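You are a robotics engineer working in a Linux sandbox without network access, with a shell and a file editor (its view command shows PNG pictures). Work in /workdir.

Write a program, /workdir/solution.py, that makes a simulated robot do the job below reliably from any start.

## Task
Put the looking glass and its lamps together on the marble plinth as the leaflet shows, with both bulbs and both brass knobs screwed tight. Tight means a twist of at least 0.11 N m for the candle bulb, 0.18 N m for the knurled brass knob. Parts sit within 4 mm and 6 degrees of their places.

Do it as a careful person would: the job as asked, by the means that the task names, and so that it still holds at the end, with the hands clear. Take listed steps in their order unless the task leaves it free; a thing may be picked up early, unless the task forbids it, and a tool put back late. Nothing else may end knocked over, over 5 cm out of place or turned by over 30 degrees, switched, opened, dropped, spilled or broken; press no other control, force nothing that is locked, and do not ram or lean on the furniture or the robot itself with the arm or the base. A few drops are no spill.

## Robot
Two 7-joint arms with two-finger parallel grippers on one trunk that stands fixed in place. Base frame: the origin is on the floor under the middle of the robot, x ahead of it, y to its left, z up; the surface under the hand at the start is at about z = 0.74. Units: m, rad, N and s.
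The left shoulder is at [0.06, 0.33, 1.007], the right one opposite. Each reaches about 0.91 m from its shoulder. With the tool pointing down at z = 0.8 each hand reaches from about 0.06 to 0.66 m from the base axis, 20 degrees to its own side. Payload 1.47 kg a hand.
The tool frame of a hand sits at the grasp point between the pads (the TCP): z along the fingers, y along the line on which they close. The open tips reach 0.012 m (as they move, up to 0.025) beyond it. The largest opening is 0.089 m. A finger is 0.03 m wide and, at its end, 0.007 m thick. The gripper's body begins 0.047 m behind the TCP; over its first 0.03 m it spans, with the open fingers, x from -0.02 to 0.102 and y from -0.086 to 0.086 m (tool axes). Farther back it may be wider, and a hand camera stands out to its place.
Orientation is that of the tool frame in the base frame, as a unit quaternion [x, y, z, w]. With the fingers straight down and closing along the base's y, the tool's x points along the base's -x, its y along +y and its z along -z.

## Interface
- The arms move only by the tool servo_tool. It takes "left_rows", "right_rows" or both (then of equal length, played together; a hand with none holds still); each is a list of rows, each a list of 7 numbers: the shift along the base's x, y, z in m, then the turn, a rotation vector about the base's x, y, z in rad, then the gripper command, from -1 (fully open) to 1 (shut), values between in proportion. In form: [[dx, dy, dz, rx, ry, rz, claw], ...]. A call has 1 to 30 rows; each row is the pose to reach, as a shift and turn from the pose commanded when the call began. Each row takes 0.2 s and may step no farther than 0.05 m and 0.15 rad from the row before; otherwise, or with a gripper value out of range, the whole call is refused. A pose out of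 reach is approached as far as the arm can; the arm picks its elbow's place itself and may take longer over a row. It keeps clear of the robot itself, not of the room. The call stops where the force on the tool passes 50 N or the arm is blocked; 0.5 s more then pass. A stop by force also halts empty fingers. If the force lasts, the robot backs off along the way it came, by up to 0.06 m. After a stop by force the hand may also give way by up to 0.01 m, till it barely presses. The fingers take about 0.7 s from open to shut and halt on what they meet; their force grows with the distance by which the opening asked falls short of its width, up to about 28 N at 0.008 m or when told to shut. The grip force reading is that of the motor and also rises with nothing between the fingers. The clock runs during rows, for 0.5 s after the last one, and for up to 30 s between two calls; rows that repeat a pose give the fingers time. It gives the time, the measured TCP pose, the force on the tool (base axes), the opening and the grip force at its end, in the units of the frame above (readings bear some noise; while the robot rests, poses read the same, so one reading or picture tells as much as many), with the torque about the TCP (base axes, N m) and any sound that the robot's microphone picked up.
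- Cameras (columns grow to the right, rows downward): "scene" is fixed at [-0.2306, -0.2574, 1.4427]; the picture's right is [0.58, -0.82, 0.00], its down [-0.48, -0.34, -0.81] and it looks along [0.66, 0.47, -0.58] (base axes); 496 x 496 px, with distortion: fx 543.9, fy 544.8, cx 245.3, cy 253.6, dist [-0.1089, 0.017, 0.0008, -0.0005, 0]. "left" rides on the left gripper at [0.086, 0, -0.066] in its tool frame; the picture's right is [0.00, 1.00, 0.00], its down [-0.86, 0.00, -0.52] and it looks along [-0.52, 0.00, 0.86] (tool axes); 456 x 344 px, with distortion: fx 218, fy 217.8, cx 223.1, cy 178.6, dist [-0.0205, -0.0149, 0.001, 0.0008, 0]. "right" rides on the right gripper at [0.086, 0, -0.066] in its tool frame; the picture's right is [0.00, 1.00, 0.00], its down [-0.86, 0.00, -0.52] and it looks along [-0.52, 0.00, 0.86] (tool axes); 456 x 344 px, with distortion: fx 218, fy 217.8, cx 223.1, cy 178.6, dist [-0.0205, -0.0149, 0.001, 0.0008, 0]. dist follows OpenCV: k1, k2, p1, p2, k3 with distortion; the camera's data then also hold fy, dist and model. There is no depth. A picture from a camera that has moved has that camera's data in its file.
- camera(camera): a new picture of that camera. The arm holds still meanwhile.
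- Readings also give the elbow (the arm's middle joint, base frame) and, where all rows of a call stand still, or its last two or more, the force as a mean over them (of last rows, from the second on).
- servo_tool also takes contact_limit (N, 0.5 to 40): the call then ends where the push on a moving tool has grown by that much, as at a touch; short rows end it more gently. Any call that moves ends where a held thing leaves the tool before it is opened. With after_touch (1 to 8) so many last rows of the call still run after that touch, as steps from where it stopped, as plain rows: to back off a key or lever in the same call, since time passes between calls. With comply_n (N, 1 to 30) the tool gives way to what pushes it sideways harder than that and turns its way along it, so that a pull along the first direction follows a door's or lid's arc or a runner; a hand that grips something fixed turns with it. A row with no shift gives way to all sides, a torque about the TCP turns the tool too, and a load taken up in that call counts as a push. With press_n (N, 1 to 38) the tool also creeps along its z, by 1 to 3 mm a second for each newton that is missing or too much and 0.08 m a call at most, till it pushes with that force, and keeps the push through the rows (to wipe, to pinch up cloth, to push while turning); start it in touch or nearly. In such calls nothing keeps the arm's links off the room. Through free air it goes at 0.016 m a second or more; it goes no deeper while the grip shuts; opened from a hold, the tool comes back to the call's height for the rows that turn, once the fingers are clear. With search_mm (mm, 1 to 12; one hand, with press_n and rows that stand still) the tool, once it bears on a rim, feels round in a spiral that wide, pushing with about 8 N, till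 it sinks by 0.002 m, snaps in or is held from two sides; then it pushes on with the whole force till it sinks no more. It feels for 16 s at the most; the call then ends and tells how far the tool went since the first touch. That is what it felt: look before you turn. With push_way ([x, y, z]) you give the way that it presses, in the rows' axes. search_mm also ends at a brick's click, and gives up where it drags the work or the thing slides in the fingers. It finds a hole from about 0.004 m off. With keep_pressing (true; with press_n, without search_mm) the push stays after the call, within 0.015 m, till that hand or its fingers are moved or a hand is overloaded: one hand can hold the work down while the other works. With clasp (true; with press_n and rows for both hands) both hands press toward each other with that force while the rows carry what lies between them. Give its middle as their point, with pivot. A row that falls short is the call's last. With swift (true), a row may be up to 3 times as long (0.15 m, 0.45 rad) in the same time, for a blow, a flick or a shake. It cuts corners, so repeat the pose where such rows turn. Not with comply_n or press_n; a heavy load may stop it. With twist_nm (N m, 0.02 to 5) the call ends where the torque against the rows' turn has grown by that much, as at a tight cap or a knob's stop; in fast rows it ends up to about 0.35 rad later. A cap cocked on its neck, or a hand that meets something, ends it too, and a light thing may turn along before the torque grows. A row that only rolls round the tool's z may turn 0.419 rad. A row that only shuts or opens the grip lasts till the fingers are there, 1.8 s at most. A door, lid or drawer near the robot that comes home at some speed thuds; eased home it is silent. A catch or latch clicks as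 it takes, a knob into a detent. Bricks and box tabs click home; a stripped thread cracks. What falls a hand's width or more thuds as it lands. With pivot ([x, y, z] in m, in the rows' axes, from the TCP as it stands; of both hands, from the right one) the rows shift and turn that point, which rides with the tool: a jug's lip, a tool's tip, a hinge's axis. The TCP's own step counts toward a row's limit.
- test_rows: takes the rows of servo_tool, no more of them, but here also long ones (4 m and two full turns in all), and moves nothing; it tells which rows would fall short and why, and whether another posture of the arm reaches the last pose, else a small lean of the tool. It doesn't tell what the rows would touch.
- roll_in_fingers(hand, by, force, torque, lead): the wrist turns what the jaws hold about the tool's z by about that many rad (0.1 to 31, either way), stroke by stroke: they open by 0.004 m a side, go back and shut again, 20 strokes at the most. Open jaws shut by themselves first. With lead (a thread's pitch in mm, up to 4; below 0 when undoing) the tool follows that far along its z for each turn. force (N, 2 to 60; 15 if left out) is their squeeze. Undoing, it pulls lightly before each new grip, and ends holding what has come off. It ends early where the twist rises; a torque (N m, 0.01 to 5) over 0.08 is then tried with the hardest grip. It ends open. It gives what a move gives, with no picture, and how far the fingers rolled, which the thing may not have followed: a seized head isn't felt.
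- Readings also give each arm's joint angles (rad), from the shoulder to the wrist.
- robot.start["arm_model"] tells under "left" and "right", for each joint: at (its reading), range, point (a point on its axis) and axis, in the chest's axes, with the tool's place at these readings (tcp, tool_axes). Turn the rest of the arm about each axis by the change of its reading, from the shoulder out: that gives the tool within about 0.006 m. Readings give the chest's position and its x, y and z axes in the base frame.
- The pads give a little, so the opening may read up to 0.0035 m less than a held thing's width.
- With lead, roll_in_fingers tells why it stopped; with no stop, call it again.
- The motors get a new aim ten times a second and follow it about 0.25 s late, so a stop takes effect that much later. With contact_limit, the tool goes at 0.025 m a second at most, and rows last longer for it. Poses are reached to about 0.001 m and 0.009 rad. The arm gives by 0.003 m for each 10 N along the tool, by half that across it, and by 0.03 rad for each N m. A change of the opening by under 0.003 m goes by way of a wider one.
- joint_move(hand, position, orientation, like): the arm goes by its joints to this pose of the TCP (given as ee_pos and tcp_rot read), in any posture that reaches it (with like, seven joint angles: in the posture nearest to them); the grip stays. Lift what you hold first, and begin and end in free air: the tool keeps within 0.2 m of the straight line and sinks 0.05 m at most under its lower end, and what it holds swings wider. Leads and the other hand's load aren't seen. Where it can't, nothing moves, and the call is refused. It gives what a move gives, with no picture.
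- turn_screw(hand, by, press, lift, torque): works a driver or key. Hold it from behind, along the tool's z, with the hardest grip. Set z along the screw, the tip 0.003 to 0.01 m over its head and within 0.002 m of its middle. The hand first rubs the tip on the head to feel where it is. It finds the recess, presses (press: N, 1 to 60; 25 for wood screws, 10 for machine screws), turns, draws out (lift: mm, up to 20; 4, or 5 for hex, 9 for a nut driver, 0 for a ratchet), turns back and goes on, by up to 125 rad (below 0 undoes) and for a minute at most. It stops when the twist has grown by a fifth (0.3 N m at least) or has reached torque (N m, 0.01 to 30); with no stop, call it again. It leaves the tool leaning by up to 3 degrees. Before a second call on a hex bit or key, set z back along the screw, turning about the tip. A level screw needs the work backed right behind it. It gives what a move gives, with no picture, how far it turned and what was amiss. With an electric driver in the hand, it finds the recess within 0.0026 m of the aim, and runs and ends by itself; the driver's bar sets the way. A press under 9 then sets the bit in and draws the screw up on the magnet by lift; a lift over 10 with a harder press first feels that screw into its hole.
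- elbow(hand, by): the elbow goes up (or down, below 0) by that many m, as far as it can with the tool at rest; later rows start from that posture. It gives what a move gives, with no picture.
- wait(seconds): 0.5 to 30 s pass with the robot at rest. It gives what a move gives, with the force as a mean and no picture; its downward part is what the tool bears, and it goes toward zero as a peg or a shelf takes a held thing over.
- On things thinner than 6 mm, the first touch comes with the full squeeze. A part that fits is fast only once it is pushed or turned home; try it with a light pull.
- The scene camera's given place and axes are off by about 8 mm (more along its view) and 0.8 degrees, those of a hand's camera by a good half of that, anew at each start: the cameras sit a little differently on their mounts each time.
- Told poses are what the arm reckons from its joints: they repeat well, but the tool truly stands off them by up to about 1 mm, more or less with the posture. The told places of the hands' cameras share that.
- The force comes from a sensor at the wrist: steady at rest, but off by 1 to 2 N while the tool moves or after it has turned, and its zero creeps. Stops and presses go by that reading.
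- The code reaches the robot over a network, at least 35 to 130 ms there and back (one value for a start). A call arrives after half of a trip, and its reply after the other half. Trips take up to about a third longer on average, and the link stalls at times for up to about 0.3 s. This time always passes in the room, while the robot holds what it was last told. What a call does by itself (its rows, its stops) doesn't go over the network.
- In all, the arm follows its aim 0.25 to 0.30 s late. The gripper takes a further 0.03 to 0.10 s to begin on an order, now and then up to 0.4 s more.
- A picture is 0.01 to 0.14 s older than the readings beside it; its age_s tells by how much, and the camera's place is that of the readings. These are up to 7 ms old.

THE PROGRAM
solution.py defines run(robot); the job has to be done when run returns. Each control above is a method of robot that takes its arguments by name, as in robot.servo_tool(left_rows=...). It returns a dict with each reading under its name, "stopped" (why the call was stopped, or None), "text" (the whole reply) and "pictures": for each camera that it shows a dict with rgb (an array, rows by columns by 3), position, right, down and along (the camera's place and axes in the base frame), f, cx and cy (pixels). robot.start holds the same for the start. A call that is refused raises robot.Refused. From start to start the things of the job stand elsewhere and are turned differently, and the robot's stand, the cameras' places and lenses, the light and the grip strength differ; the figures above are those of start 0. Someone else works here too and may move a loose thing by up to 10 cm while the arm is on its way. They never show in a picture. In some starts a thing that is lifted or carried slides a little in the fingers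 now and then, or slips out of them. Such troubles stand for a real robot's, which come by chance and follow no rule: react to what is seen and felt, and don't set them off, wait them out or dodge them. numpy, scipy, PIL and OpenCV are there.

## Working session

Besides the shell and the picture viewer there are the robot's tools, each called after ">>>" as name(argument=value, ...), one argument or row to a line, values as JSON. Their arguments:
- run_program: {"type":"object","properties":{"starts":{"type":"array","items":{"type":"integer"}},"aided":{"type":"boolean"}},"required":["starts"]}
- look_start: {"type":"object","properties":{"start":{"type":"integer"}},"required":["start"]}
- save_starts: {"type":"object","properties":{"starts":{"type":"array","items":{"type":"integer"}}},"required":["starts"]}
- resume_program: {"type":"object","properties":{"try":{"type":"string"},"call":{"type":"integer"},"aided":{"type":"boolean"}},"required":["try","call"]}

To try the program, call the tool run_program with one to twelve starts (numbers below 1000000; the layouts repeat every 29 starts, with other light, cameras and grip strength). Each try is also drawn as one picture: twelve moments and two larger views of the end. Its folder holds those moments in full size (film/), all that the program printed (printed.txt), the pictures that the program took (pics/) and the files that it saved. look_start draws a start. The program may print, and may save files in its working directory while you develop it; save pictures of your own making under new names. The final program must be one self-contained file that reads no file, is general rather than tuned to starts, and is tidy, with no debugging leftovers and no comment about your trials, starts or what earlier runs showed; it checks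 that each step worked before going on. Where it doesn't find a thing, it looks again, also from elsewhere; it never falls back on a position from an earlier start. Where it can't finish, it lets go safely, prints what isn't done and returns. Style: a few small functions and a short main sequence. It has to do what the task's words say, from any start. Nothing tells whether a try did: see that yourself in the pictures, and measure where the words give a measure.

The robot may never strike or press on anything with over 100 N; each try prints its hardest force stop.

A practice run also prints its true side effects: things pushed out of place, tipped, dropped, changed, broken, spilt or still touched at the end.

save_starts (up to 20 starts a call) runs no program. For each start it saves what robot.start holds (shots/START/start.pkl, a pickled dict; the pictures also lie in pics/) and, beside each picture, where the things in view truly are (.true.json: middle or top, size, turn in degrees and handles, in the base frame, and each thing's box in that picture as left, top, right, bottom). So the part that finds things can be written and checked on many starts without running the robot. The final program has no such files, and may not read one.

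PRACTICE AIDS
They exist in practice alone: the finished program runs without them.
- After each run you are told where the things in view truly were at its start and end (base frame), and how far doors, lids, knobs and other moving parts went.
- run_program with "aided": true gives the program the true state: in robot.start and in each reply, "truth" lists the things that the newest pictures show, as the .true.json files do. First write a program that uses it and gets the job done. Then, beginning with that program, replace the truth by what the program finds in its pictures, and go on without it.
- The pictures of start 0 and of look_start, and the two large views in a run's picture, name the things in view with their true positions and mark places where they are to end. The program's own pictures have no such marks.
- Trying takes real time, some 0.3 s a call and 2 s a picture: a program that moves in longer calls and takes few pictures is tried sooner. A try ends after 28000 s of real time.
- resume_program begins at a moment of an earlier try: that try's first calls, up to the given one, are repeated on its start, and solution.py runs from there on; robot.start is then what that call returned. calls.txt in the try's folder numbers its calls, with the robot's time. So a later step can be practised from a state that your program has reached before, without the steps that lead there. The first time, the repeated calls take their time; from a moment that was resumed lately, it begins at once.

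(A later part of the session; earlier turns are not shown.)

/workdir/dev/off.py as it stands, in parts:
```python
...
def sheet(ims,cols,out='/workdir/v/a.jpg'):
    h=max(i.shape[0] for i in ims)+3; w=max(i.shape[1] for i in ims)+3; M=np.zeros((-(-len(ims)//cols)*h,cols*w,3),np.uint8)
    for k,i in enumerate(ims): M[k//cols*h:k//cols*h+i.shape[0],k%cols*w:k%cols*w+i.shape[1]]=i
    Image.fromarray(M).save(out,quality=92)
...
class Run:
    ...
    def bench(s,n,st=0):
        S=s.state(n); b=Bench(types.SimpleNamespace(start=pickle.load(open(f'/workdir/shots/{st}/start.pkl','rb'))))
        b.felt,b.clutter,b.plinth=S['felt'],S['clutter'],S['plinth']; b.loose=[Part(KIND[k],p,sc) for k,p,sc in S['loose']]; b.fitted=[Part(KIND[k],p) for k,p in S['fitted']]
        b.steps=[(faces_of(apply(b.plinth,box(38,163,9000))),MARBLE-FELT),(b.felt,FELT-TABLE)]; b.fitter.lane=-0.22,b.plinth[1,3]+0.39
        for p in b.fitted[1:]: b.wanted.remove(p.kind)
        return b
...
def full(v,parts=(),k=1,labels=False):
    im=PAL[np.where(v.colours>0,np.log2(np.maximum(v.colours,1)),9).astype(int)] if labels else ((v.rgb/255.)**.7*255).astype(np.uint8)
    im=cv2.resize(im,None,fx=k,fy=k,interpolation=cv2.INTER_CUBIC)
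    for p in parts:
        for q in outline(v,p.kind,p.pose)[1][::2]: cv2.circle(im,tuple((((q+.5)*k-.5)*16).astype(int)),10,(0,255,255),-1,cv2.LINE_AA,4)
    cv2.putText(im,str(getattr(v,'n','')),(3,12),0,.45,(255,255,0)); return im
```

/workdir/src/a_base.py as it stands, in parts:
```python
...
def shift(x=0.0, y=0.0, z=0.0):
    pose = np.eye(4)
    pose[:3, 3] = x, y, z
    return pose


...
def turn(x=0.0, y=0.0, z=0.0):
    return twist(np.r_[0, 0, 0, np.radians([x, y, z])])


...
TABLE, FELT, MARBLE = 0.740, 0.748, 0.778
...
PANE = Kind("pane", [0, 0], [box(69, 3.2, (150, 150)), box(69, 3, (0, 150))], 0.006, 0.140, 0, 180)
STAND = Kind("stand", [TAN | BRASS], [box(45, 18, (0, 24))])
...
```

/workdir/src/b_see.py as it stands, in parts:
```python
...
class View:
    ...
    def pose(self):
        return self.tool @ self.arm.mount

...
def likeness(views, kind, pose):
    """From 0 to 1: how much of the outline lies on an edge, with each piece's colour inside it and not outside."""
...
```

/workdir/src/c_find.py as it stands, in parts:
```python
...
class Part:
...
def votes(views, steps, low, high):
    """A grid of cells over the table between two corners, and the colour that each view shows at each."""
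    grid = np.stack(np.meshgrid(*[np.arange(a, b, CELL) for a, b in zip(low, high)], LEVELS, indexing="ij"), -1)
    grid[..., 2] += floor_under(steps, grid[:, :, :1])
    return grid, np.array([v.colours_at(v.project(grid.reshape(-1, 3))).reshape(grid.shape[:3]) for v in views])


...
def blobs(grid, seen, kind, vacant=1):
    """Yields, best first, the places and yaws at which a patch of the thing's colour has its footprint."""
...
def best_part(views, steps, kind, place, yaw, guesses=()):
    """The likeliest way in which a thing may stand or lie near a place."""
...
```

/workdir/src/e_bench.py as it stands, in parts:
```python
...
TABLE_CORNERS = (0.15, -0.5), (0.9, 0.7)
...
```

>>> run_program(
  starts=[3,21,30,35,54,57,5,39,52,42,55,56],
  aided=true,
)

```text
start 3: the program ran to its end; ended at 2191 s after 1268 calls; force stops 0; side effects: none; picture: runs/024_start3/film.png
truly, at the start (base frame, m): frosted lamp shade middle [0.514, -0.304, 0.766], turned 172.0 degrees; grooved post middle [0.525, 0.518, 0.758], turned -90.0 degrees; frosted lamp shade middle [0.621, -0.113, 0.805], turned -117.0 degrees; grooved post middle [0.525, 0.448, 0.758], turned -90.0 degrees; two-sided mirror pane middle [0.685, 0.453, 0.823], turned -90.0 degrees; top rail middle [0.461, 0.16, 0.756], turned -35.0 degrees; candle bulb middle [0.695, 0.153, 0.794], turned -107.0 degrees; knurled brass knob middle [0.492, 0.026, 0.762], turned -132.0 degrees; candle bulb middle [0.743, -0.106, 0.758], turned -78.0 degrees; knurled brass knob middle [0.504, -0.111, 0.762], turned 154.0 degrees; green felt board middle [0.555, 0.168, 0.756], turned -90.0 degrees; marble plinth middle [0.615, 0.168, 0.778], turned -90.0 degrees
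truly, at the end (base frame, m): frosted lamp shade middle [0.615, 0.302, 0.838], turned 118.0 degrees; grooved post middle [0.615, 0.242, 0.856], turned -90.0 degrees; frosted lamp shade middle [0.615, 0.034, 0.838], turned 33.0 degrees; two-sided mirror pane middle [0.615, 0.167, 0.853], turned 90.0 degrees; top rail middle [0.461, 0.16, 0.756], turned -35.0 degrees; candle bulb middle [0.615, 0.034, 0.837], turned 141.0 degrees; knurled brass knob middle [0.492, 0.026, 0.762], turned -132.0 degrees; knurled brass knob middle [0.504, -0.111, 0.762], turned 154.0 degrees; green felt board middle [0.555, 0.168, 0.756], turned -90.0 degrees; marble plinth middle [0.615, 0.168, 0.778], turned -90.0 degrees; pink t-shirt middle [0.834, -0.356, 0.781], its own corners (two of the hem, then the upper outer ends) [[0.915, -0.359, 0.745], [0.829, -0.379, 0.746], [0.814, -0.274, 0.755], [0.892, -0.415, 0.75]], the middle of its top edge [0.739, -0.302, 0.745], 16% lying open; small washing tub middle [0.84, -0.352, 0.785], turned 90.0 degrees
truly, parts that move: pedal bin lid turns from 0 (shut) to 94 (open) degrees: -0 at the start, -0 to -0 on the way, -0 at the end

start 21: the program ran to its end; ended at 1616 s after 729 calls; force stops 0; side effects: none; picture: runs/024_start21/film.png
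truly, at the start (base frame, m): frosted lamp shade middle [0.422, -0.21, 0.805], turned -68.0 degrees; grooved post middle [0.425, 0.468, 0.758], turned -90.0 degrees; frosted lamp shade middle [0.565, -0.134, 0.805], turned 81.0 degrees; grooved post middle [0.425, 0.398, 0.758], turned -90.0 degrees; two-sided mirror pane middle [0.585, 0.403, 0.823], turned -90.0 degrees; top rail middle [0.348, 0.301, 0.756], turned -176.0 degrees; candle bulb middle [0.603, 0.037, 0.794], turned -103.0 degrees; knurled brass knob middle [0.312, -0.057, 0.762], turned -31.0 degrees; candle bulb middle [0.657, -0.031, 0.766], turned -152.0 degrees; knurled brass knob middle [0.303, 0.061, 0.762], turned -161.0 degrees; marble plinth middle [0.515, 0.118, 0.778], turned -90.0 degrees; green felt board middle [0.455, 0.118, 0.756], turned -90.0 degrees; looking glass leaflet middle [0.764, 0.125, 0.873], turned -87.0 degrees
truly, at the end (base frame, m): frosted lamp shade middle [0.516, 0.252, 0.838], turned -143.0 degrees; grooved post middle [0.515, 0.192, 0.856], turned -93.0 degrees; frosted lamp shade middle [0.516, -0.016, 0.838], turned 126.0 degrees; grooved post middle [0.515, 0.045, 0.856], turned 88.0 degrees; two-sided mirror pane middle [0.515, 0.118, 0.853], turned 90.0 degrees; top rail middle [0.515, 0.118, 0.938], turned -89.0 degrees; candle bulb middle [0.515, -0.016, 0.837], turned 176.0 degrees; knurled brass knob middle [0.515, 0.192, 0.96], turned 40.0 degrees; candle bulb middle [0.515, 0.252, 0.837], turned -18.0 degrees; knurled brass knob middle [0.515, 0.045, 0.96], turned -15.0 degrees; pink t-shirt middle [0.734, -0.406, 0.781], its own corners (two of the hem, then the upper outer ends) [[0.815, -0.409, 0.745], [0.729, -0.429, 0.746], [0.714, -0.324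, 0.755], [0.792, -0.465, 0.75]], the middle of its top edge [0.639, -0.352, 0.745], 16% lying open; small washing tub middle [0.74, -0.402, 0.785], turned 90.0 degrees
truly, parts that move: pedal bin lid turns from 0 (shut) to 94 (open) degrees: -0 at the start, -0 to -0 on the way, -0 at the end

start 30: the program ran to its end; ended at 1761 s after 785 calls; force stops 0; side effects: none; picture: runs/024_start30/film.png
truly, at the start (base frame, m): frosted lamp shade middle [0.3, -0.028, 0.805], turned -118.0 degrees; grooved post middle [0.425, 0.468, 0.758], turned -90.0 degrees; frosted lamp shade middle [0.547, -0.119, 0.805], turned 111.0 degrees; grooved post middle [0.425, 0.398, 0.758], turned -90.0 degrees; two-sided mirror pane middle [0.585, 0.403, 0.823], turned -90.0 degrees; top rail middle [0.374, 0.136, 0.756], turned -139.0 degrees; candle bulb middle [0.411, -0.068, 0.794], turned -88.0 degrees; knurled brass knob middle [0.481, -0.241, 0.762], turned -143.0 degrees; candle bulb middle [0.607, -0.237, 0.794], turned 45.0 degrees; knurled brass knob middle [0.405, -0.344, 0.752], turned -73.0 degrees; marble plinth middle [0.515, 0.118, 0.778], turned -90.0 degrees; green felt board middle [0.455, 0.118, 0.756], turned -90.0 degrees
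truly, at the end (base frame, m): frosted lamp shade middle [0.516, 0.253, 0.838], turned -103.0 degrees; grooved post middle [0.515, 0.192, 0.856], turned -93.0 degrees; frosted lamp shade middle [0.515, -0.015, 0.838], turned -158.0 degrees; grooved post middle [0.515, 0.044, 0.856], turned 88.0 degrees; two-sided mirror pane middle [0.515, 0.119, 0.853], turned -90.0 degrees; top rail middle [0.514, 0.119, 0.938], turned 90.0 degrees; candle bulb middle [0.515, -0.016, 0.837], turned 100.0 degrees; knurled brass knob middle [0.515, 0.044, 0.96], turned 158.0 degrees; candle bulb middle [0.515, 0.252, 0.837], turned -66.0 degrees; knurled brass knob middle [0.515, 0.192, 0.96], turned 166.0 degrees; pink t-shirt middle [0.734, -0.406, 0.781], its own corners (two of the hem, then the upper outer ends) [[0.815, -0.409, 0.745], [0.729, -0.429, 0.746], [0.714, -0.324, 0.755], [0.792, -0.465, 0.75]], the middle of its top edge [0.639, -0.352, 0.745], 16% lying open; small washing tub middle [0.74, -0.402, 0.785], turned 90.0 degrees

start 35: the program ran to its end; ended at 1917 s after 913 calls; force stops 0; side effects: none; picture: runs/024_start35/film.png
truly, at the start (base frame, m): frosted lamp shade middle [0.264, 0.027, 0.805], turned -49.0 degrees; grooved post middle [0.375, 0.568, 0.758], turned -90.0 degrees; frosted lamp shade middle [0.409, -0.273, 0.766], turned 9.0 degrees; grooved post middle [0.375, 0.498, 0.758], turned -90.0 degrees; two-sided mirror pane middle [0.535, 0.503, 0.823], turned -90.0 degrees; top rail middle [0.254, 0.212, 0.756], turned 77.0 degrees; candle bulb middle [0.32, -0.199, 0.756], turned 17.0 degrees; knurled brass knob middle [0.446, 0.429, 0.762], turned 18.0 degrees; candle bulb middle [0.464, -0.027, 0.794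], turned -133.0 degrees; knurled brass knob middle [0.624, 0.213, 0.755], turned 71.0 degrees; marble plinth middle [0.465, 0.218, 0.778], turned -90.0 degrees; green felt board middle [0.405, 0.218, 0.756], turned -90.0 degrees; pink t-shirt middle [0.684, -0.306, 0.781], its own corners (two of the hem, then the upper outer ends) [[0.765, -0.31, 0.745], [0.679, -0.329, 0.746], [0.663, -0.224, 0.755], [0.742, -0.365, 0.75]], the middle of its top edge [0.589, -0.253, 0.745], 16% lying open; small washing tub middle [0.69, -0.302, 0.785], turned 90.0 degrees; looking glass leaflet middle [0.734, 0.22, 0.873], turned -94.0 degrees
truly, at the end (base frame, m): frosted lamp shade middle [0.465, 0.084, 0.838], turned -64.0 degrees; grooved post middle [0.464, 0.292, 0.856], turned -93.0 degrees; frosted lamp shade middle [0.465, 0.352, 0.838], turned -117.0 degrees; grooved post middle [0.465, 0.144, 0.856], turned 87.0 degrees; two-sided mirror pane middle [0.465, 0.219, 0.853], turned -89.0 degrees; top rail middle [0.464, 0.218, 0.938], turned 91.0 degrees; candle bulb middle [0.464, 0.352, 0.837], turned 153.0 degrees; knurled brass knob middle [0.465, 0.293, 0.96], turned -92.0 degrees; candle bulb middle [0.465, 0.084, 0.837], turned -36.0 degrees; knurled brass knob middle [0.465, 0.144, 0.96], turned 106.0 degrees; pink t-shirt middle [0.684, -0.306, 0.781], its own corners (two of the hem, then the upper outer ends) [[0.765, -0.31, 0.745], [0.679, -0.329, 0.746], [0.663, -0.224, 0.755], [0.742, -0.365, 0.75]], the middle of its top edge [0.589, -0.253, 0.745], 16% lying open; small washing tub middle [0.69, -0.302, 0.785], turned 90.0 degrees; looking glass leaflet middle [0.734, 0.22, 0.873], turned -94.0 degrees; marble plinth middle [0.465, 0.218, 0.778],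 turned -90.0 degrees
truly, parts that move: pedal bin lid turns from 0 (shut) to 94 (open) degrees: -0 at the start, -0 to -0 on the way, -0 at the end

start 54: the program ran to its end; ended at 1756 s after 834 calls; force stops 0; side effects: none; picture: runs/024_start54/film.png
truly, at the start (base frame, m): frosted lamp shade middle [0.383, -0.019, 0.805], turned 159.0 degrees; grooved post middle [0.425, 0.468, 0.758], turned -90.0 degrees; frosted lamp shade middle [0.505, -0.37, 0.766], turned -2.0 degrees; grooved post middle [0.425, 0.398, 0.758], turned -90.0 degrees; two-sided mirror pane middle [0.585, 0.403, 0.823], turned -90.0 degrees; top rail middle [0.367, 0.115, 0.756], turned 180.0 degrees; candle bulb middle [0.313, -0.212, 0.794], turned 85.0 degrees; knurled brass knob middle [0.419, 0.265, 0.762], turned -1.0 degrees; candle bulb middle [0.428, -0.113, 0.794], turned -74.0 degrees; knurled brass knob middle [0.656, 0.082, 0.754], turned -148.0 degrees; marble plinth middle [0.515, 0.118, 0.778], turned -90.0 degrees; green felt board middle [0.455, 0.118, 0.756], turned -90.0 degrees; looking glass leaflet middle [0.771, 0.02, 0.873], turned -85.0 degrees
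truly, at the end (base frame, m): frosted lamp shade middle [0.515, -0.016, 0.838], turned -66.0 degrees; grooved post middle [0.515, 0.192, 0.856], turned -93.0 degrees; frosted lamp shade middle [0.515, 0.252, 0.838], turned -12.0 degrees; grooved post middle [0.515, 0.045, 0.856], turned 88.0 degrees; two-sided mirror pane middle [0.515, 0.119, 0.853], turned 90.0 degrees; top rail middle [0.514, 0.118, 0.938], turned 90.0 degrees; candle bulb middle [0.515, 0.252, 0.837], turned 77.0 degrees; knurled brass knob middle [0.515, 0.192, 0.96], turned 99.0 degrees; candle bulb middle [0.515, -0.016, 0.837], turned 128.0 degrees; knurled brass knob middle [0.515, 0.045, 0.96], turned -146.0 degrees; pink t-shirt middle [0.734, -0.406, 0.781], its own corners (two of the hem, then the upper outer ends) [[0.815, -0.409, 0.745], [0.729, -0.429, 0.746], [0.714, -0.324, 0.755], [0.792, -0.465, 0.75]], the middle of its top edge [0.639, -0.352, 0.745], 16% lying open; small washing tub middle [0.74, -0.402, 0.785], turned 90.0 degrees
truly, parts that move: pedal bin lid turns from 0 (shut) to 94 (open) degrees: -0 at the start, -0 to -0 on the way, -0 at the end

start 57: the program ran to its end; ended at 1662 s after 763 calls; force stops 0; side effects: none; picture: runs/024_start57/film.png
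truly, at the start (base frame, m): frosted lamp shade middle [0.409, 0.039, 0.805], turned -168.0 degrees; grooved post middle [0.525, 0.568, 0.758], turned -90.0 degrees; frosted lamp shade middle [0.598, -0.251, 0.797], turned 168.0 degrees; grooved post middle [0.525, 0.498, 0.758], turned -90.0 degrees; two-sided mirror pane middle [0.685, 0.503, 0.823], turned -90.0 degrees; top rail middle [0.446, 0.16, 0.756], turned -1.0 degrees; candle bulb middle [0.587, -0.029, 0.794], turned 152.0 degrees; knurled brass knob middle [0.706, 0.33, 0.762], turned -90.0 degrees; candle bulb middle [0.663, -0.13, 0.794], turned -127.0 degrees; knurled brass knob middle [0.711, 0.256, 0.762], turned 9.0 degrees; green felt board middle [0.555, 0.218, 0.756], turned -90.0 degrees; marble plinth middle [0.615, 0.218, 0.778], turned -90.0 degrees
truly, at the end (base frame, m): frosted lamp shade middle [0.615, 0.084, 0.838], turned 132.0 degrees; grooved post middle [0.615, 0.292, 0.856], turned -93.0 degrees; frosted lamp shade middle [0.614, 0.351, 0.838], turned -147.0 degrees; two-sided mirror pane middle [0.614, 0.218, 0.853], turned 90.0 degrees; top rail middle [0.614, 0.217, 0.938], turned -90.0 degrees; candle bulb middle [0.615, 0.084, 0.837], turned 161.0 degrees; knurled brass knob middle [0.615, 0.292, 0.96], turned 74.0 degrees; candle bulb middle [0.615, 0.352, 0.837], turned -180.0 degrees; knurled brass knob middle [0.615, 0.144, 0.96], turned 14.0 degrees; pink t-shirt middle [0.834, -0.306, 0.781], its own corners (two of the hem, then the upper outer ends) [[0.915, -0.309, 0.745], [0.829, -0.329, 0.746], [0.813, -0.224, 0.755], [0.892, -0.365, 0.75]], the middle of its top edge [0.739, -0.252, 0.745], 16% lying open; marble plinth middle [0.615, 0.218, 0.778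], turned -90.0 degrees; looking glass leaflet middle [0.884, 0.287, 0.873], turned -86.0 degrees; small washing tub middle [0.84, -0.302, 0.785], turned 90.0 degrees; green felt board middle [0.555, 0.218, 0.756], turned -90.0 degrees
truly, parts that move: pedal bin lid turns from 0 (shut) to 94 (open) degrees: -0 at the start, -0 to -0 on the way, -0 at the end

start 5: the program ran to its end; ended at 2033 s after 986 calls; force stops 0; side effects: none; picture: runs/024_start5/film.png
truly, at the start (base frame, m): frosted lamp shade middle [0.543, -0.122, 0.805], turned 165.0 degrees; grooved post middle [0.425, 0.518, 0.758], turned -90.0 degrees; frosted lamp shade middle [0.377, 0.066, 0.805], turned -56.0 degrees; grooved post middle [0.425, 0.448, 0.758], turned -90.0 degrees; two-sided mirror pane middle [0.585, 0.453, 0.823], turned -90.0 degrees; top rail middle [0.341, 0.335, 0.756], turned 4.0 degrees; candle bulb middle [0.48, -0.267, 0.757], turned 28.0 degrees; knurled brass knob middle [0.463, 0.379, 0.762], turned 36.0 degrees; candle bulb middle [0.281, 0.032, 0.786], turned -73.0 degrees; knurled brass knob middle [0.302, 0.192, 0.762], turned 6.0 degrees; marble plinth middle [0.515, 0.168, 0.778], turned -90.0 degrees; green felt board middle [0.455, 0.168, 0.756], turned -90.0 degrees; looking glass leaflet middle [0.748, 0.056, 0.873], turned -87.0 degrees
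truly, at the end (base frame, m): frosted lamp shade middle [0.514, 0.303, 0.838], turned 15.0 degrees; frosted lamp shade middle [0.515, 0.034, 0.838], turned 34.0 degrees; top rail middle [0.514, 0.169, 0.938], turned 91.0 degrees; candle bulb middle [0.514, 0.302, 0.837], turned 72.0 degrees; knurled brass knob middle [0.515, 0.242, 0.96], turned -67.0 degrees; candle bulb middle [0.515, 0.034, 0.837], turned 15.0 degrees; knurled brass knob middle [0.515, 0.095, 0.96], turned 109.0 degrees; pink t-shirt middle [0.734, -0.356, 0.781], its own corners (two of the hem, then the upper outer ends) [[0.815, -0.359, 0.745], [0.729, -0.379, 0.746], [0.714, -0.274, 0.755], [0.792, -0.415, 0.75]], the middle of its top edge [0.639, -0.302, 0.745], 16% lying open; small washing tub middle [0.74, -0.352, 0.785], turned 90.0 degrees; marble plinth middle [0.515, 0.168, 0.778], turned -90.0 degrees
truly, parts that move: pedal bin lid turns from 0 (shut) to 94 (open) degrees: -0 at the start, -0 to -0 on the way, -0 at the end

start 39: the program ran to its end; ended at 1003 s after 554 calls; force stops 0; side effects: none; picture: runs/024_start39/film.png
truly, at the start (base frame, m): frosted lamp shade middle [0.395, -0.243, 0.805], turned 127.0 degrees; grooved post middle [0.375, 0.468, 0.758], turned -90.0 degrees; frosted lamp shade middle [0.483, -0.154, 0.805], turned 52.0 degrees; grooved post middle [0.375, 0.398, 0.758], turned -90.0 degrees; two-sided mirror pane middle [0.535, 0.403, 0.823], turned -90.0 degrees; top rail middle [0.393, 0.265, 0.756], turned 90.0 degrees; candle bulb middle [0.532, -0.247, 0.794], turned 92.0 degrees; knurled brass knob middle [0.273, 0.045, 0.762], turned -100.0 degrees; candle bulb middle [0.305, -0.26, 0.794], turned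 -158.0 degrees; knurled brass knob middle [0.517, -0.083, 0.762], turned 41.0 degrees; marble plinth middle [0.465, 0.118, 0.778], turned -90.0 degrees; green felt board middle [0.405, 0.118, 0.756], turned -90.0 degrees; looking glass leaflet middle [0.724, 0.085, 0.873], turned -96.0 degrees
truly, at the end (base frame, m): frosted lamp shade middle [0.395, -0.243, 0.805], turned 127.0 degrees; grooved post middle [0.375, 0.468, 0.758], turned -90.0 degrees; frosted lamp shade middle [0.483, -0.154, 0.805], turned 52.0 degrees; grooved post middle [0.375, 0.398, 0.758], turned -90.0 degrees; two-sided mirror pane middle [0.535, 0.403, 0.823], turned -90.0 degrees; top rail middle [0.393, 0.265, 0.756], turned 90.0 degrees; candle bulb middle [0.31, 0.13, 0.794], turned 32.0 degrees; knurled brass knob middle [0.273, 0.045, 0.762], turned -100.0 degrees; candle bulb middle [0.305, -0.26, 0.794], turned -158.0 degrees; knurled brass knob middle [0.517, -0.083, 0.762], turned 41.0 degrees; pink t-shirt middle [0.684, -0.406, 0.781], its own corners (two of the hem, then the upper outer ends) [[0.765, -0.409, 0.745], [0.679, -0.429, 0.746], [0.664, -0.324, 0.755], [0.742, -0.465, 0.75]], the middle of its top edge [0.589, -0.352, 0.745], 16% lying open; small washing tub middle [0.69, -0.402, 0.785], turned 90.0 degrees

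start 52: the program ran to its end; ended at 1821 s after 1041 calls; force stops 0; side effects: none; picture: runs/024_start52/film.png
truly, at the start (base frame, m): frosted lamp shade middle [0.523, -0.116, 0.805], turned 159.0 degrees; grooved post middle [0.375, 0.518, 0.758], turned -90.0 degrees; frosted lamp shade middle [0.356, -0.22, 0.805], turned 88.0 degrees; grooved post middle [0.375, 0.448, 0.758], turned -90.0 degrees; two-sided mirror pane middle [0.535, 0.453, 0.823], turned -90.0 degrees; top rail middle [0.383, 0.072, 0.756], turned -86.0 degrees; candle bulb middle [0.248, -0.165, 0.794], turned -70.0 degrees; knurled brass knob middle [0.541, -0.19, 0.762], turned 172.0 degrees; candle bulb middle [0.597, -0.122, 0.786], turned 12.0 degrees; knurled brass knob middle [0.345, 0.258, 0.762], turned -37.0 degrees; marble plinth middle [0.465, 0.168, 0.778], turned -90.0 degrees; green felt board middle [0.405, 0.168, 0.756], turned -90.0 degrees; looking glass leaflet middle [0.722, 0.201, 0.873], turned -97.0 degrees; pink t-shirt middle [0.684, -0.356, 0.781], its own corners (two of the hem, then the upper outer ends) [[0.765, -0.359, 0.745], [0.679, -0.379, 0.746], [0.664, -0.274, 0.755], [0.742, -0.415, 0.75]], the middle of its top edge [0.589, -0.302, 0.745], 16% lying open; small washing tub middle [0.69, -0.352, 0.785], turned 90.0 degrees
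truly, at the end (base frame, m): frosted lamp shade middle [0.466, 0.034, 0.838], turned -21.0 degrees; grooved post middle [0.465, 0.242, 0.856], turned -90.0 degrees; frosted lamp shade middle [0.466, 0.302, 0.838], turned -166.0 degrees; grooved post middle [0.465, 0.095, 0.856], turned 90.0 degrees; two-sided mirror pane middle [0.535, 0.453, 0.823], turned -90.0 degrees; top rail middle [0.383, 0.072, 0.756], turned -86.0 degrees; candle bulb middle [0.465, 0.302, 0.837], turned 131.0 degrees; knurled brass knob middle [0.541, -0.19, 0.762], turned 172.0 degrees; candle bulb middle [0.465, 0.034, 0.837], turned -12.0 degrees; knurled brass knob middle [0.345, 0.258, 0.762], turned -37.0 degrees; green felt board middle [0.405, 0.168, 0.756], turned -90.0 degrees; pink t-shirt middle [0.684, -0.356, 0.781], its own corners (two of the hem, then the upper outer ends) [[0.765, -0.359, 0.745], [0.679, -0.379, 0.746], [0.664, -0.274, 0.755], [0.742, -0.415, 0.75]], the middle of its top edge [0.589, -0.302, 0.745], 16% lying open; marble plinth middle [0.465, 0.168, 0.778], turned -90.0 degrees; small washing tub middle [0.69, -0.352, 0.785], turned 90.0 degrees
truly, parts that move: pedal bin lid turns from 0 (shut) to 94 (open) degrees: -0 at the start, -0 to -0 on the way, -0 at the end

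start 42: the program ran to its end; ended at 1643 s after 868 calls; force stops 0; side effects: pressed on valet rail with the arm or base; picture: runs/024_start42/film.png
truly, at the start (base frame, m): frosted lamp shade middle [0.595, -0.313, 0.797], turned 80.0 degrees; grooved post middle [0.525, 0.518, 0.758], turned -90.0 degrees; frosted lamp shade middle [0.601, -0.162, 0.805], turned 111.0 degrees; grooved post middle [0.525, 0.448, 0.758], turned -90.0 degrees; two-sided mirror pane middle [0.685, 0.453, 0.823], turned -90.0 degrees; top rail middle [0.508, 0.226, 0.756], turned 100.0 degrees; candle bulb middle [0.729, -0.174, 0.786], turned 118.0 degrees; knurled brass knob middle [0.373, 0.315, 0.754], turned 74.0 degrees; candle bulb middle [0.417, -0.125, 0.794], turned 178.0 degrees; knurled brass knob middle [0.534, -0.129, 0.762], turned -87.0 degrees; green felt board middle [0.555, 0.168, 0.756], turned -90.0 degrees; marble plinth middle [0.615, 0.168, 0.778], turned -90.0 degrees
truly, at the end (base frame, m): frosted lamp shade middle [0.616, 0.303, 0.838], turned -15.0 degrees; grooved post middle [0.466, 0.628, 0.754], turned -175.0 degrees; frosted lamp shade middle [0.615, 0.034, 0.838], turned -94.0 degrees; grooved post middle [0.615, 0.095, 0.856], turned 90.0 degrees; two-sided mirror pane middle [0.685, 0.453, 0.823], turned -90.0 degrees; top rail middle [0.508, 0.226, 0.756], turned 100.0 degrees; candle bulb middle [0.615, 0.034, 0.837], turned -25.0 degrees; knurled brass knob middle [0.373, 0.315, 0.754], turned 74.0 degrees; candle bulb middle [0.615, 0.302, 0.837], turned -3.0 degrees; knurled brass knob middle [0.534, -0.129, 0.762], turned -87.0 degrees; pink t-shirt middle [0.834, -0.356, 0.781], its own corners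 (two of the hem, then the upper outer ends) [[0.915, -0.359, 0.745], [0.829, -0.379, 0.746], [0.814, -0.274, 0.755], [0.892, -0.415, 0.75]], the middle of its top edge [0.739, -0.302, 0.745], 16% lying open; small washing tub middle [0.84, -0.352, 0.785], turned 90.0 degrees; green felt board middle [0.555, 0.168, 0.756], turned -90.0 degrees; marble plinth middle [0.615, 0.168, 0.778], turned -90.0 degrees
truly, parts that move: pedal bin lid turns from 0 (shut) to 94 (open) degrees: -0 at the start, -0 to -0 on the way, -0 at the end

start 55: the program ran to its end; ended at 1685 s after 757 calls; force stops 0; side effects: none; picture: runs/024_start55/film.png
truly, at the start (base frame, m): frosted lamp shade middle [0.547, -0.101, 0.805], turned 80.0 degrees; grooved post middle [0.375, 0.518, 0.758], turned -90.0 degrees; frosted lamp shade middle [0.385, -0.301, 0.797], turned -144.0 degrees; grooved post middle [0.375, 0.448, 0.758], turned -90.0 degrees; two-sided mirror pane middle [0.535, 0.453, 0.823], turned -90.0 degrees; top rail middle [0.26, 0.26, 0.756], turned -55.0 degrees; candle bulb middle [0.371, 0.151, 0.794], turned -169.0 degrees; knurled brass knob middle [0.55, 0.212, 0.762], turned 148.0 degrees; candle bulb middle [0.273, -0.148, 0.794], turned -172.0 degrees; knurled brass knob middle [0.398, -0.035, 0.762], turned -14.0 degrees; marble plinth middle [0.465, 0.168, 0.778], turned -90.0 degrees; green felt board middle [0.405, 0.168, 0.756], turned -90.0 degrees; looking glass leaflet middle [0.71, 0.188, 0.873], turned -90.0 degrees; pink t-shirt middle [0.684, -0.356, 0.781], its own corners (two of the hem, then the upper outer ends) [[0.765, -0.359, 0.745], [0.679, -0.379, 0.746], [0.664, -0.274, 0.755], [0.742, -0.415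, 0.75]], the middle of its top edge [0.589, -0.302, 0.745], 16% lying open; small washing tub middle [0.69, -0.352, 0.785], turned 90.0 degrees
truly, at the end (base frame, m): frosted lamp shade middle [0.465, 0.035, 0.838], turned -115.0 degrees; grooved post middle [0.465, 0.242, 0.856], turned -93.0 degrees; frosted lamp shade middle [0.465, 0.303, 0.838], turned 36.0 degrees; grooved post middle [0.465, 0.094, 0.856], turned 88.0 degrees; two-sided mirror pane middle [0.465, 0.168, 0.853], turned 90.0 degrees; top rail middle [0.464, 0.168, 0.938], turned -89.0 degrees; candle bulb middle [0.465, 0.034, 0.837], turned 149.0 degrees; knurled brass knob middle [0.465, 0.242, 0.96], turned 84.0 degrees; candle bulb middle [0.465, 0.302, 0.837], turned -58.0 degrees; knurled brass knob middle [0.465, 0.095, 0.96], turned 138.0 degrees; pink t-shirt middle [0.684, -0.356, 0.781], its own corners (two of the hem, then the upper outer ends) [[0.765, -0.359, 0.745], [0.679, -0.379, 0.746], [0.664, -0.274, 0.755], [0.742, -0.415, 0.75]], the middle of its top edge [0.589, -0.302, 0.745], 16% lying open; small washing tub middle [0.69, -0.352, 0.785], turned 90.0 degrees; looking glass leaflet middle [0.71, 0.188, 0.873], turned -90.0 degrees
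truly, parts that move: pedal bin lid turns from 0 (shut) to 94 (open) degrees: -0 at the start, -0 to -0 on the way, -0 at the end

start 56: the program ran to its end; ended at 1743 s after 771 calls; force stops 0; side effects: none; picture: runs/024_start56/film.png
truly, at the start (base frame, m): frosted lamp shade middle [0.489, -0.179, 0.805], turned -132.0 degrees; grooved post middle [0.375, 0.468, 0.758], turned -90.0 degrees; frosted lamp shade middle [0.333, -0.354, 0.766], turned -177.0 degrees; grooved post middle [0.375, 0.398, 0.758], turned -90.0 degrees; two-sided mirror pane middle [0.535, 0.403, 0.823], turned -90.0 degrees; top rail middle [0.303, 0.254, 0.756], turned 103.0 degrees; candle bulb middle [0.276, -0.032, 0.794], turned -6.0 degrees; knurled brass knob middle [0.252, -0.258, 0.762], turned 73.0 degrees; candle bulb middle [0.329, -0.099, 0.794], turned 159.0 degrees; knurled brass knob middle [0.231, -0.174, 0.754], turned 100.0 degrees; marble plinth middle [0.465, 0.118, 0.778], turned -90.0 degrees; green felt board middle [0.405, 0.118, 0.756], turned -90.0 degrees; looking glass leaflet middle [0.736, 0.134, 0.873], turned -91.0 degrees; pink t-shirt middle [0.684, -0.406, 0.781], its own corners (two of the hem, then the upper outer ends) [[0.765, -0.409, 0.745], [0.679, -0.429, 0.746], [0.664, -0.324, 0.755], [0.742, -0.465, 0.75]], the middle of its top edge [0.589, -0.352, 0.745], 16% lying open
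truly, at the end (base frame, m): frosted lamp shade middle [0.465, -0.016, 0.838], turned -147.0 degrees; grooved post middle [0.465, 0.192, 0.856], turned -93.0 degrees; frosted lamp shade middle [0.464, 0.251, 0.838], turned 168.0 degrees; grooved post middle [0.465, 0.044, 0.856], turned 88.0 degrees; two-sided mirror pane middle [0.465, 0.118, 0.853], turned 90.0 degrees; top rail middle [0.465, 0.117, 0.938], turned 91.0 degrees; candle bulb middle [0.465, 0.252, 0.837], turned 165.0 degrees; knurled brass knob middle [0.465, 0.193, 0.96], turned -99.0 degrees; candle bulb middle [0.465, -0.016, 0.837], turned -87.0 degrees; knurled brass knob middle [0.465, 0.044, 0.96], turned -94.0 degrees; pink t-shirt middle [0.684, -0.406, 0.781], its own corners (two of the hem, then the upper outer ends) [[0.765, -0.409, 0.745], [0.679, -0.429, 0.746], [0.664, -0.324, 0.755], [0.742, -0.465, 0.75]], the middle of its top edge [0.589, -0.352, 0.745], 16% lying open; small washing tub middle [0.69, -0.402, 0.785], turned 90.0 degrees; looking glass leaflet middle [0.736, 0.134, 0.873], turned -91.0 degrees
truly, parts that move: pedal bin lid turns from 0 (shut) to 94 (open) degrees: -0 at the start, -0 to -0 on the way, -0 at the end
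```

```bash
cd /workdir; cat > dev/summ.sh <<'E'
cd /workdir/runs; for d in $1_start*; do echo "${d#*start}: $(grep -E "TROUBLE|leant|CUT|Error" $d/log.txt | sed -E 's/^\[[0-9]+\|(c[0-9]+)\|(v[0-9]+)\] +/\1\2 /; s/TROUBLE //' | cut -c1-95 | uniq -f1 -c | sed -E 's/^ +//' | head -${2:-6} | tr '\n' ';') $(grep -c 'put together' $d/log.txt)"; done
E
sh dev/summ.sh 024
```

```text
21:  1
3: 1 c658v126 the pane is not in its place;11 c840v176 the fingers missed the pane;1 c1268v276 the pane could not be fitted;1 c1269v276 CUT; 0
30: 1 c436v91 the post is not where it was seen;1 c714v142 the knob is not where it was seen; 1
35: 1 c510v104 the post is not where it was seen; 1
39: 1 c552v100 the bulb could not be fitted; 0
42: 1 c333v62 the shade does not go into its place;1 c639v110 the post does not go into its place;1 c716v122 joint_move left ['the left forearm leant on something, up to 138 N', 'stopped (left ha;1 c716v122 stopped (left hand): the arm was blocked (forearm on something outside); the commanded;1 c717v122 servo_tool left ['the left forearm leant on something, up to 57 N', 'stopped in row 1 ;1 c717v122 stopped in row 1 (left hand): the arm was blocked (forearm on something outside); the ; 0
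5: 1 c346v66 the shade does not go into its place;1 c546v102 the post slipped out of the fingers;1 c785v148 the knob is not where it was seen;1 c828v158 the knob slipped out of the fingers; 1
52: 12 c494v106 the fingers missed the pane;1 c1041v236 the pane could not be fitted;1 c1042v236 CUT; 0
54: 3 c399v85 the hand met something on its way to the knob;1 c671v136 the knob is not where it was seen; 1
55:  1
56: 1 c320v71 the hand met something on its way to the post; 1
57: 1 c632v127 the knob is not where it was seen; 1
```

```bash
cd /workdir/runs; cat > ../dev/lg.sh <<'E'
awk -F'[|]c' -v a=$2 -v b=$3 '/^\[/{split($2,x,"|"); if (x[1]>=a && x[1]<=b) print}' /workdir/runs/$1/log.txt | sed -E 's/^\[[0-9]+\|/[/; s/ +/ /g' | cut -c1-${4:-150}
E
cat > ../dev/rw.sh <<'E'
awk -v a=$2 -v b=$3 '$1>=a && $1<=b' /workdir/runs/$1/raw.txt | sed -E 's/ M \[[^]]*\]//; s/_tool|_move//; s/, / /g' | cut -c1-${4:-210}
E
sh ../dev/lg.sh 024_start42 590 722; sh ../dev/rw.sh 024_start42 712 718;  echo; sh ../dev/lg.sh 024_start39 90 210
```

```text
[c601|v108] found 0.72 post@[0.4597 0.5087 0.848 ] lean 0.0 ERR [-0.3 -0.3 0. ] true tilt 0 yaw 72.6/-15.0
[c601|v108] plan left pick [0.46 0.509] yaw -17 tilt 0 c 0.1 -> [0.615 0.242 0.756] lean 0 FINAL
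[c612|v110] approach post@[0.4596 0.5086 0.848 ] lean 0.0 ERR [-0.4 -0.4 0. ] true tilt 0 yaw 73.2/-15.0 like [0.65, 0.79]
[c620|v110] lower -> 25.4 [0.1, 0.4, -0.3]
[c624|v110] lower -> 47.0 [0.5, 0.1, 0.1]
[c627|v110] lower -> 25.3 [0.2, -0.1, 0.2]
[c631|v110] lower -> 46.9 [0.4, 0.0, 0.2]
[c634|v110] lower -> 24.8 [-0.1, 0.2, 0.0]
[c638|v110] lower -> 47.1 [0.2, 0.1, 0.8]
[c639|v110] TROUBLE the post does not go into its place
[c644|v110] lower -> 25.6 [-0.1, 0.0, 0.8]
[c662|v114] found 0.60 post@[0.4661 0.5016 0.848 ] lean 0.0 ERR [ 0.1 -0.4 0. ] true tilt 0 yaw 71.5/-17.0
[c662|v114] plan left pick [0.468 0.506] yaw 71 tilt 25 c 0.1 -> [0.46 0.51 0.748] lean 0 
[c674|v116] approach post@[0.466 0.5015 0.848 ] lean 0.0 ERR [ 0. -0.5 0. ] true tilt 0 yaw 71.6/-17.0 like [0.7, 0.67]
[c681|v116] lower -> 5.6 [0.2, 0.0, 0.1]
[c700|v120] found 0.53 post@[0.4599 0.5109 0.848 ] lean 0.0 ERR [-0.1 -0.1 0. ] true tilt 0 yaw -6.0/-90.0
[c700|v120] plan left pick [0.465 0.51 ] yaw 174 tilt 25 c 0.1 -> [0.46 0.51 0.748] lean 0 
[c712|v122] approach post@[0.4599 0.5111 0.848 ] lean 0.0 ERR [-0.1 0.1 0. ] true tilt 0 yaw -3.4/-90.0 like [0.28, 0.41]
[c716|v122] joint_move left ['the left forearm leant on something, up to 138 N', 'stopped (left hand): the arm was blocked (forearm on something outsi
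[c716|v122] TROUBLE stopped (left hand): the arm was blocked (forearm on something outside); the commanded pose is now the measured one
[c717|v122] servo_tool left ['the left forearm leant on something, up to 57 N', 'stopped in row 1 (left hand): the arm was blocked (forearm on somethi
[c717|v122] TROUBLE stopped in row 1 (left hand): the arm was blocked (forearm on something outside); the commanded pose is now the measured one
[c718|v122] servo_tool left ['the left forearm leant on something, up to 20 N']
712 servo left 1352.9 [0.4645 0.5109 0.9149] F [0.1 0.0 0.0] w 0.0381 0.0 q [0.396 0.396 -0.84 1.815 0.082 1.442 2.597] el [0.209 0.3103 1.2641] 
713 servo left 1354.1 [0.4652 0.5103 0.915] F [0.3 0.2 0.4] w 0.02 26.9 q [0.396 0.398 -0.84 1.813 0.082 1.442 2.599] el [0.21 0.31 1.2639] 
714 servo left 1355.2 [0.4849 0.5105 0.9412] F [0.1 -0.1 0.0] w 0.02 27.7 q [0.365 0.442 -0.827 1.679 0.105 1.541 2.587] el [0.2208 0.3101 1.257] 
715 servo left 1357.7 [0.4848 0.5108 1.1534] F [0.5 -0.2 -0.6] w 0.02 27.6 q [0.152 0.536 -0.833 0.894 0.127 2.204 2.471] el [0.2441 0.341 1.2408] 
716 joint left 1361.8 [0.4779 0.5085 1.1451] F [0.0 -0.1 -0.2] w 0.02 27.9 q [0.873 -0.211 -0.911 1.719 -0.607 1.6 1.634] el [0.0721 0.3801 1.3001] stopped (left hand): the arm was blocked (forearm on something
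717 servo left 1362.8 [0.478 0.5074 1.1452] F [0.3 0.1 -0.4] w 0.02 27.7 q [0.873 -0.213 -0.908 1.719 -0.609 1.602 1.635] el [0.0721 0.3801 1.3001] stopped in row 1 (left hand): the arm was blocked (forearm on 
718 servo left 1369.5 [0.4781 0.5087 1.0562] F [0.2 0.3 0.0] w 0.02 27.5 q [0.824 -0.234 -0.909 1.979 -0.639 1.381 1.74] el [0.066 0.385 1.2991] 

[c98|v28] calib left [0.465 0.1181 0.778 ] -0.01 like 0.80
[c98|v28] == MOVE bulb [ 0.465 -0.0159 0.791 ] real 210 cpu 25
[c113|v32] found 0.83 bulb@[ 0.5325 -0.2465 0.794 ] lean 0.0 ERR [0.5 0.5 0. ] true tilt 0
[c113|v32] found 0.54 shade@[ 0.4833 -0.1542 0.8055] lean 0.0 ERR [ 0.3 -0.2 0.5] true tilt 0
[c113|v32] plan right pick [ 0.533 -0.247] yaw -90 tilt 0 c 0.8 -> [0.31 0.13 0.748] lean 0 
[c124|v34] approach bulb@[ 0.5321 -0.2459 0.794 ] lean 0.0 ERR [0.1 1.1 0. ] true tilt 0 like [0.74, 0.79]
[c131|v34] lower -> 0.3 [0.1, -0.1, 0.1]
[c151|v38] found 0.83 bulb@[0.3106 0.1304 0.794 ] lean 0.0 ERR [-0.4 -0.6 0. ] true tilt 0
[c151|v38] found 0.71 knob@[0.2724 0.0449 0.7626] lean 0.0 ERR [-0.6 -0.1 0.6] true tilt 0
[c151|v38] plan right pick [0.311 0.13 ] yaw 60 tilt 0 c 0.2 -> [0.31 0.13 0.748] lean 0 
[c162|v40] approach bulb@[0.3106 0.1302 0.794 ] lean 0.0 ERR [-0.4 -0.8 0. ] true tilt 0 like [0.78, 0.44]
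[c169|v40] lower -> -0.0 [0.1, 0.2, 0.2]
[c189|v44] found 0.84 bulb@[0.3102 0.13 0.794 ] lean 0.0 ERR [ 0.2 -0. 0. ] true tilt 0
[c189|v44] found 0.74 knob@[0.2727 0.045 0.7627] lean 0.0 ERR [-0.3 0. 0.7] true tilt 0
[c189|v44] plan right pick [0.31 0.13] yaw 150 tilt 0 c 0.2 -> [0.31 0.13 0.748] lean 0 
[c200|v46] approach bulb@[0.3107 0.1305 0.794 ] lean 0.0 ERR [0.7 0.5 0. ] true tilt 0 like [0.76, 0.56]
[c207|v46] lower -> -0.2 [0.1, 0.0, 0.1]
```

```bash
cd /workdir/runs; sh ../dev/lg.sh 024_start52 465 545; sh ../dev/rw.sh 024_start52 486 495 110; grep -h " w 0.00[1-9]" 024_start*/raw.txt | sed -E 's/.* w ([0-9.]+) ([0-9.]+) .*/\1/' | sort | uniq -c | tr -s ' \n' ' '; echo; sh ../dev/lg.sh 024_start3 615 700; grep -h "confirm.*pane" 02[34]*/log.txt | cut -c1-60
```

```text
[c465|v100] found 0.36 pane@[ 0.3199 -0.0517 0.823 ] lean 0.0 ERR [-215.1 -504.7 0. ] true tilt 0 yaw 90.4/-90.0
[c481|v104] found 0.38 pane@[ 0.3209 -0.0524 0.823 ] lean 0.0 ERR [-214.1 -505.4 0. ] true tilt 0 yaw 89.4/-90.0
[c481|v104] plan left pick [ 0.321 -0.052] yaw 89 tilt 0 c 0.1 -> [0.465 0.168 0.778] lean 0 FINAL
[c492|v106] approach pane@[ 0.3211 -0.0526 0.823 ] lean 0.0 ERR [-213.9 -505.6 0. ] true tilt 0 yaw 89.5/-90.0 like [0.39, 0.44]
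[c494|v106] TROUBLE the fingers missed the pane
[c509|v110] found 0.39 pane@[ 0.3211 -0.0523 0.823 ] lean 0.0 ERR [-213.9 -505.3 0. ] true tilt 0 yaw 89.3/-90.0
[c509|v110] plan left pick [ 0.321 -0.052] yaw -91 tilt 0 c 0.1 -> [0.465 0.168 0.778] lean 0 FINAL
[c520|v112] approach pane@[ 0.3216 -0.0555 0.823 ] lean 0.0 ERR [-213.4 -508.5 0. ] true tilt 0 yaw 80.8/-90.0 like [0.42, 0.49]
[c522|v112] TROUBLE the fingers missed the pane
[c537|v116] found 0.38 pane@[ 0.3597 -0.1477 0.823 ] lean 0.0 ERR [-175.3 -600.7 0. ] true tilt 0 yaw 0.9/-90.0
488 servo left 960.9 [0.3216 -0.0519 0.9427] F [0.1 -0.2 0.0] w 0.024 0.0 q [0.806 0.003 0.162 2.108 0.002 1.0
489 servo left 963.7 [0.3212 -0.0517 0.8884] F [-0.1 -0.2 0.1] w 0.024 0.0 q [0.805 0.075 0.168 2.192 -0.012 0
492 servo left 966.4 [0.3212 -0.0517 0.8884] F [-0.1 0.0 0.0] w 0.024 0.0 q [0.805 0.075 0.168 2.192 -0.012 0.
493 servo left 967.6 [0.3212 -0.0517 0.8884] F [0.0 0.1 -0.2] w 0.0 19.2 q [0.805 0.075 0.168 2.192 -0.012 0.8
494 servo left 968.8 [0.3212 -0.0517 0.8884] F [-0.1 0.0 0.0] w 0.024 0.0 q [0.805 0.075 0.168 2.192 -0.012 0.
495 servo left 971.5 [0.3206 -0.0531 1.0492] F [-0.2 0.2 -0.2] w 0.024 0.0 q [0.785 -0.056 0.182 1.866 0.012 1
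 9 0.0059 45 0.006 27 0.0061 
[c616|v118] confirm 0.62 [ 0.1 2.3 -2.2] goal post@[0.6148 0.2427 0.856 ] lean 0.0 ERR [-0.2 0.7 0. ] true tilt 0 yaw 0.0/-90.0
[c616|v118] == MOVE pane [0.6149 0.1687 0.778 ] real 1576 cpu 127
[c631|v122] found 0.60 pane@[0.6855 0.454 0.823 ] lean 0.0 ERR [0.5 1. 0. ] true tilt 0 yaw 90.0/-90.0
[c631|v122] plan left pick [0.685 0.454] yaw 90 tilt 0 c 0.1 -> [0.615 0.169 0.778] lean 0 FINAL
[c642|v124] approach pane@[0.6853 0.4534 0.823 ] lean 0.0 ERR [0.3 0.4 0. ] true tilt 0 yaw 90.1/-90.0 like [0.82, 0.76]
[c651|v124] lower -> 0.1 [-0.1, -0.1, -1.9]
[c658|v126] confirm 0.57 [-0.3 -3.9 10.5] goal pane@[0.6149 0.1687 0.853 ] lean 0.0 ERR [-0.1 1.7 0. ] true tilt 0 yaw -90.0/90.0
[c658|v126] TROUBLE the pane is not in its place
[c673|v130] SURVEY
[926|c449|v96]   confirm 0.62 [-0.1 -2.7 -0.4] goal pane@[0.
[1108|c558|v114]   confirm 0.73 [-0.2 -0.7 -0.6] goal pane@[
[905|c449|v96]   confirm 0.68 [ 0.3  1.  -0.5] goal pane@[0.
[1252|c660|v134]   confirm 0.68 [-0.8  0.2 -3.6] goal pane@[
[1174|c590|v123]   confirm 0.56 [-0.8  0.8 -1.5] goal pane@[
[1081|c526|v112]   confirm 0.66 [ 0.3  0.  -4.5] goal pane@[
[1030|c542|v114]   confirm 0.61 [-0.7 -2.   2.8] goal pane@[
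[1256|c658|v126]   confirm 0.57 [-0.3 -3.9 10.5] goal pane@[
[1029|c523|v107]   confirm 0.66 [0.5 1.7 0.3] goal pane@[0.5
[1203|c648|v130]   confirm 0.65 [ 0.1 -0.4 -3.1] goal pane@[
[1265|c683|v128]   confirm 0.59 [ 0.1 -1.4 -0.4] goal pane@[
[1123|c609|v123]   confirm 0.62 [-0.6  0.3  2.5] goal pane@[
[1091|c571|v114]   confirm 0.63 [-0.  -0.9  1.2] goal pane@[
[1065|c543|v111]   confirm 0.68 [-0.  -0.  -5.5] goal pane@[
[1079|c571|v114]   confirm 0.60 [-0.5  1.6  1.9] goal pane@[
```

```bash
cd /workdir/dev; sed -i "s/b.fitter.lane=-0.22,b.plinth\[1,3\]+0.39/&; b.fitter.corner=b.plinth[:3,3]+[-.53,.32,.574]/" off.py; grep -h "found.*pane" ../runs/024_start*/log.txt | grep "v20\]" | cut -c1-75 | sed -E 's/ +/ /g'; cat > t5.py <<'E'
from off import *
R=Run(24,52); b=R.bench(20,23); V=R[:20]; grid,seen=votes(V,b.steps,*TABLE_CORNERS)
for pl,yaw in itertools.islice(blobs(grid,seen,STAND),8):
    p=best_part(V,b.steps,PANE,pl,yaw); print(pl,yaw,p.score,p.pose[:3,3])
P=Part(PANE,shift(.535,.453,FELT)@turn(z=90)); print([round(likeness([v],PANE,P.pose),2) for v in V])
sheet([full(V[i]) for i in (2,3,4)]+[full(V[i],labels=True) for i in (2,3,4)],3)
E
python t5.py
```

```text
[87|c68|v20] found 0.72 pane@[0.5853 0.4048 0.823 ] lean 0.0 ERR [0.3 1.8
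[88|c68|v20] found 0.65 pane@[0.6842 0.4549 0.823 ] lean 0.0 ERR [-0.8 1
[96|c68|v20] found 0.67 pane@[0.585 0.4033 0.823 ] lean 0.0 ERR [0. 0.3
[87|c68|v20] found 0.59 pane@[0.5347 0.505 0.823 ] lean 0.0 ERR [-0.3 2
[90|c70|v20] found 0.71 pane@[0.5347 0.4031 0.823 ] lean 0.0 ERR [-0.3 0
[91|c68|v20] found 0.60 pane@[0.6847 0.4537 0.823 ] lean 0.0 ERR [-0.3 0
[85|c68|v20] found 0.69 pane@[0.5837 0.4534 0.823 ] lean 0.0 ERR [-1.3 0
[86|c68|v20] found 0.41 pane@[0.5405 0.4646 0.823 ] lean 0.0 ERR [ 5.5 11
[88|c68|v20] found 0.71 pane@[0.5842 0.4036 0.823 ] lean 0.0 ERR [-0.8 0
[92|c68|v20] found 0.74 pane@[0.5348 0.4538 0.823 ] lean 0.0 ERR [-0.2 0
[90|c69|v20] found 0.68 pane@[0.5348 0.4034 0.823 ] lean 0.0 ERR [-0.2 0
[89|c68|v20] found 0.67 pane@[0.6847 0.5043 0.823 ] lean 0.0 ERR [-0.3 1
[ 0.318 -0.122] 90.0 0.2680314722111542 [ 0.323 -0.131  0.748]
[0.534 0.448] 90.0 0.6528292802681558 [0.535 0.454 0.748]
[ 0.318 -0.158] 90.0 0.29133527393841613 [ 0.313 -0.155  0.748]
[ 0.318 -0.086] 99.0 0.23525836103406017 [ 0.315 -0.084  0.748]
[0.462 0.04 ] 135.0 0.0886630899124445 [0.464 0.038 0.778]
[0.474 0.298] 45.0 0.3436815177596436 [0.473 0.296 0.778]
[0.534 0.484] 99.0 0.6521426379540924 [0.535 0.454 0.748]
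[0.438 0.292] 0.0 0.04731740936247649 [0.441 0.29  0.778]
[np.float64(0.4), np.float64(0.53), np.float64(0.77), np.float64(0.64), np.float64(0.38), np.float64(0.7), np.float64(0.76), np.float64(0.35), np.float64(0.07), np.float64(0.0), np.float64(0.3), np.float64(0.0), np.float64(0.0), np.float64(0.0), np.float64(0.0), np.float64(0.12), np.float64(0.25), np.float64(0.0), np.float64(0.02), np.float64(0.53)]
```

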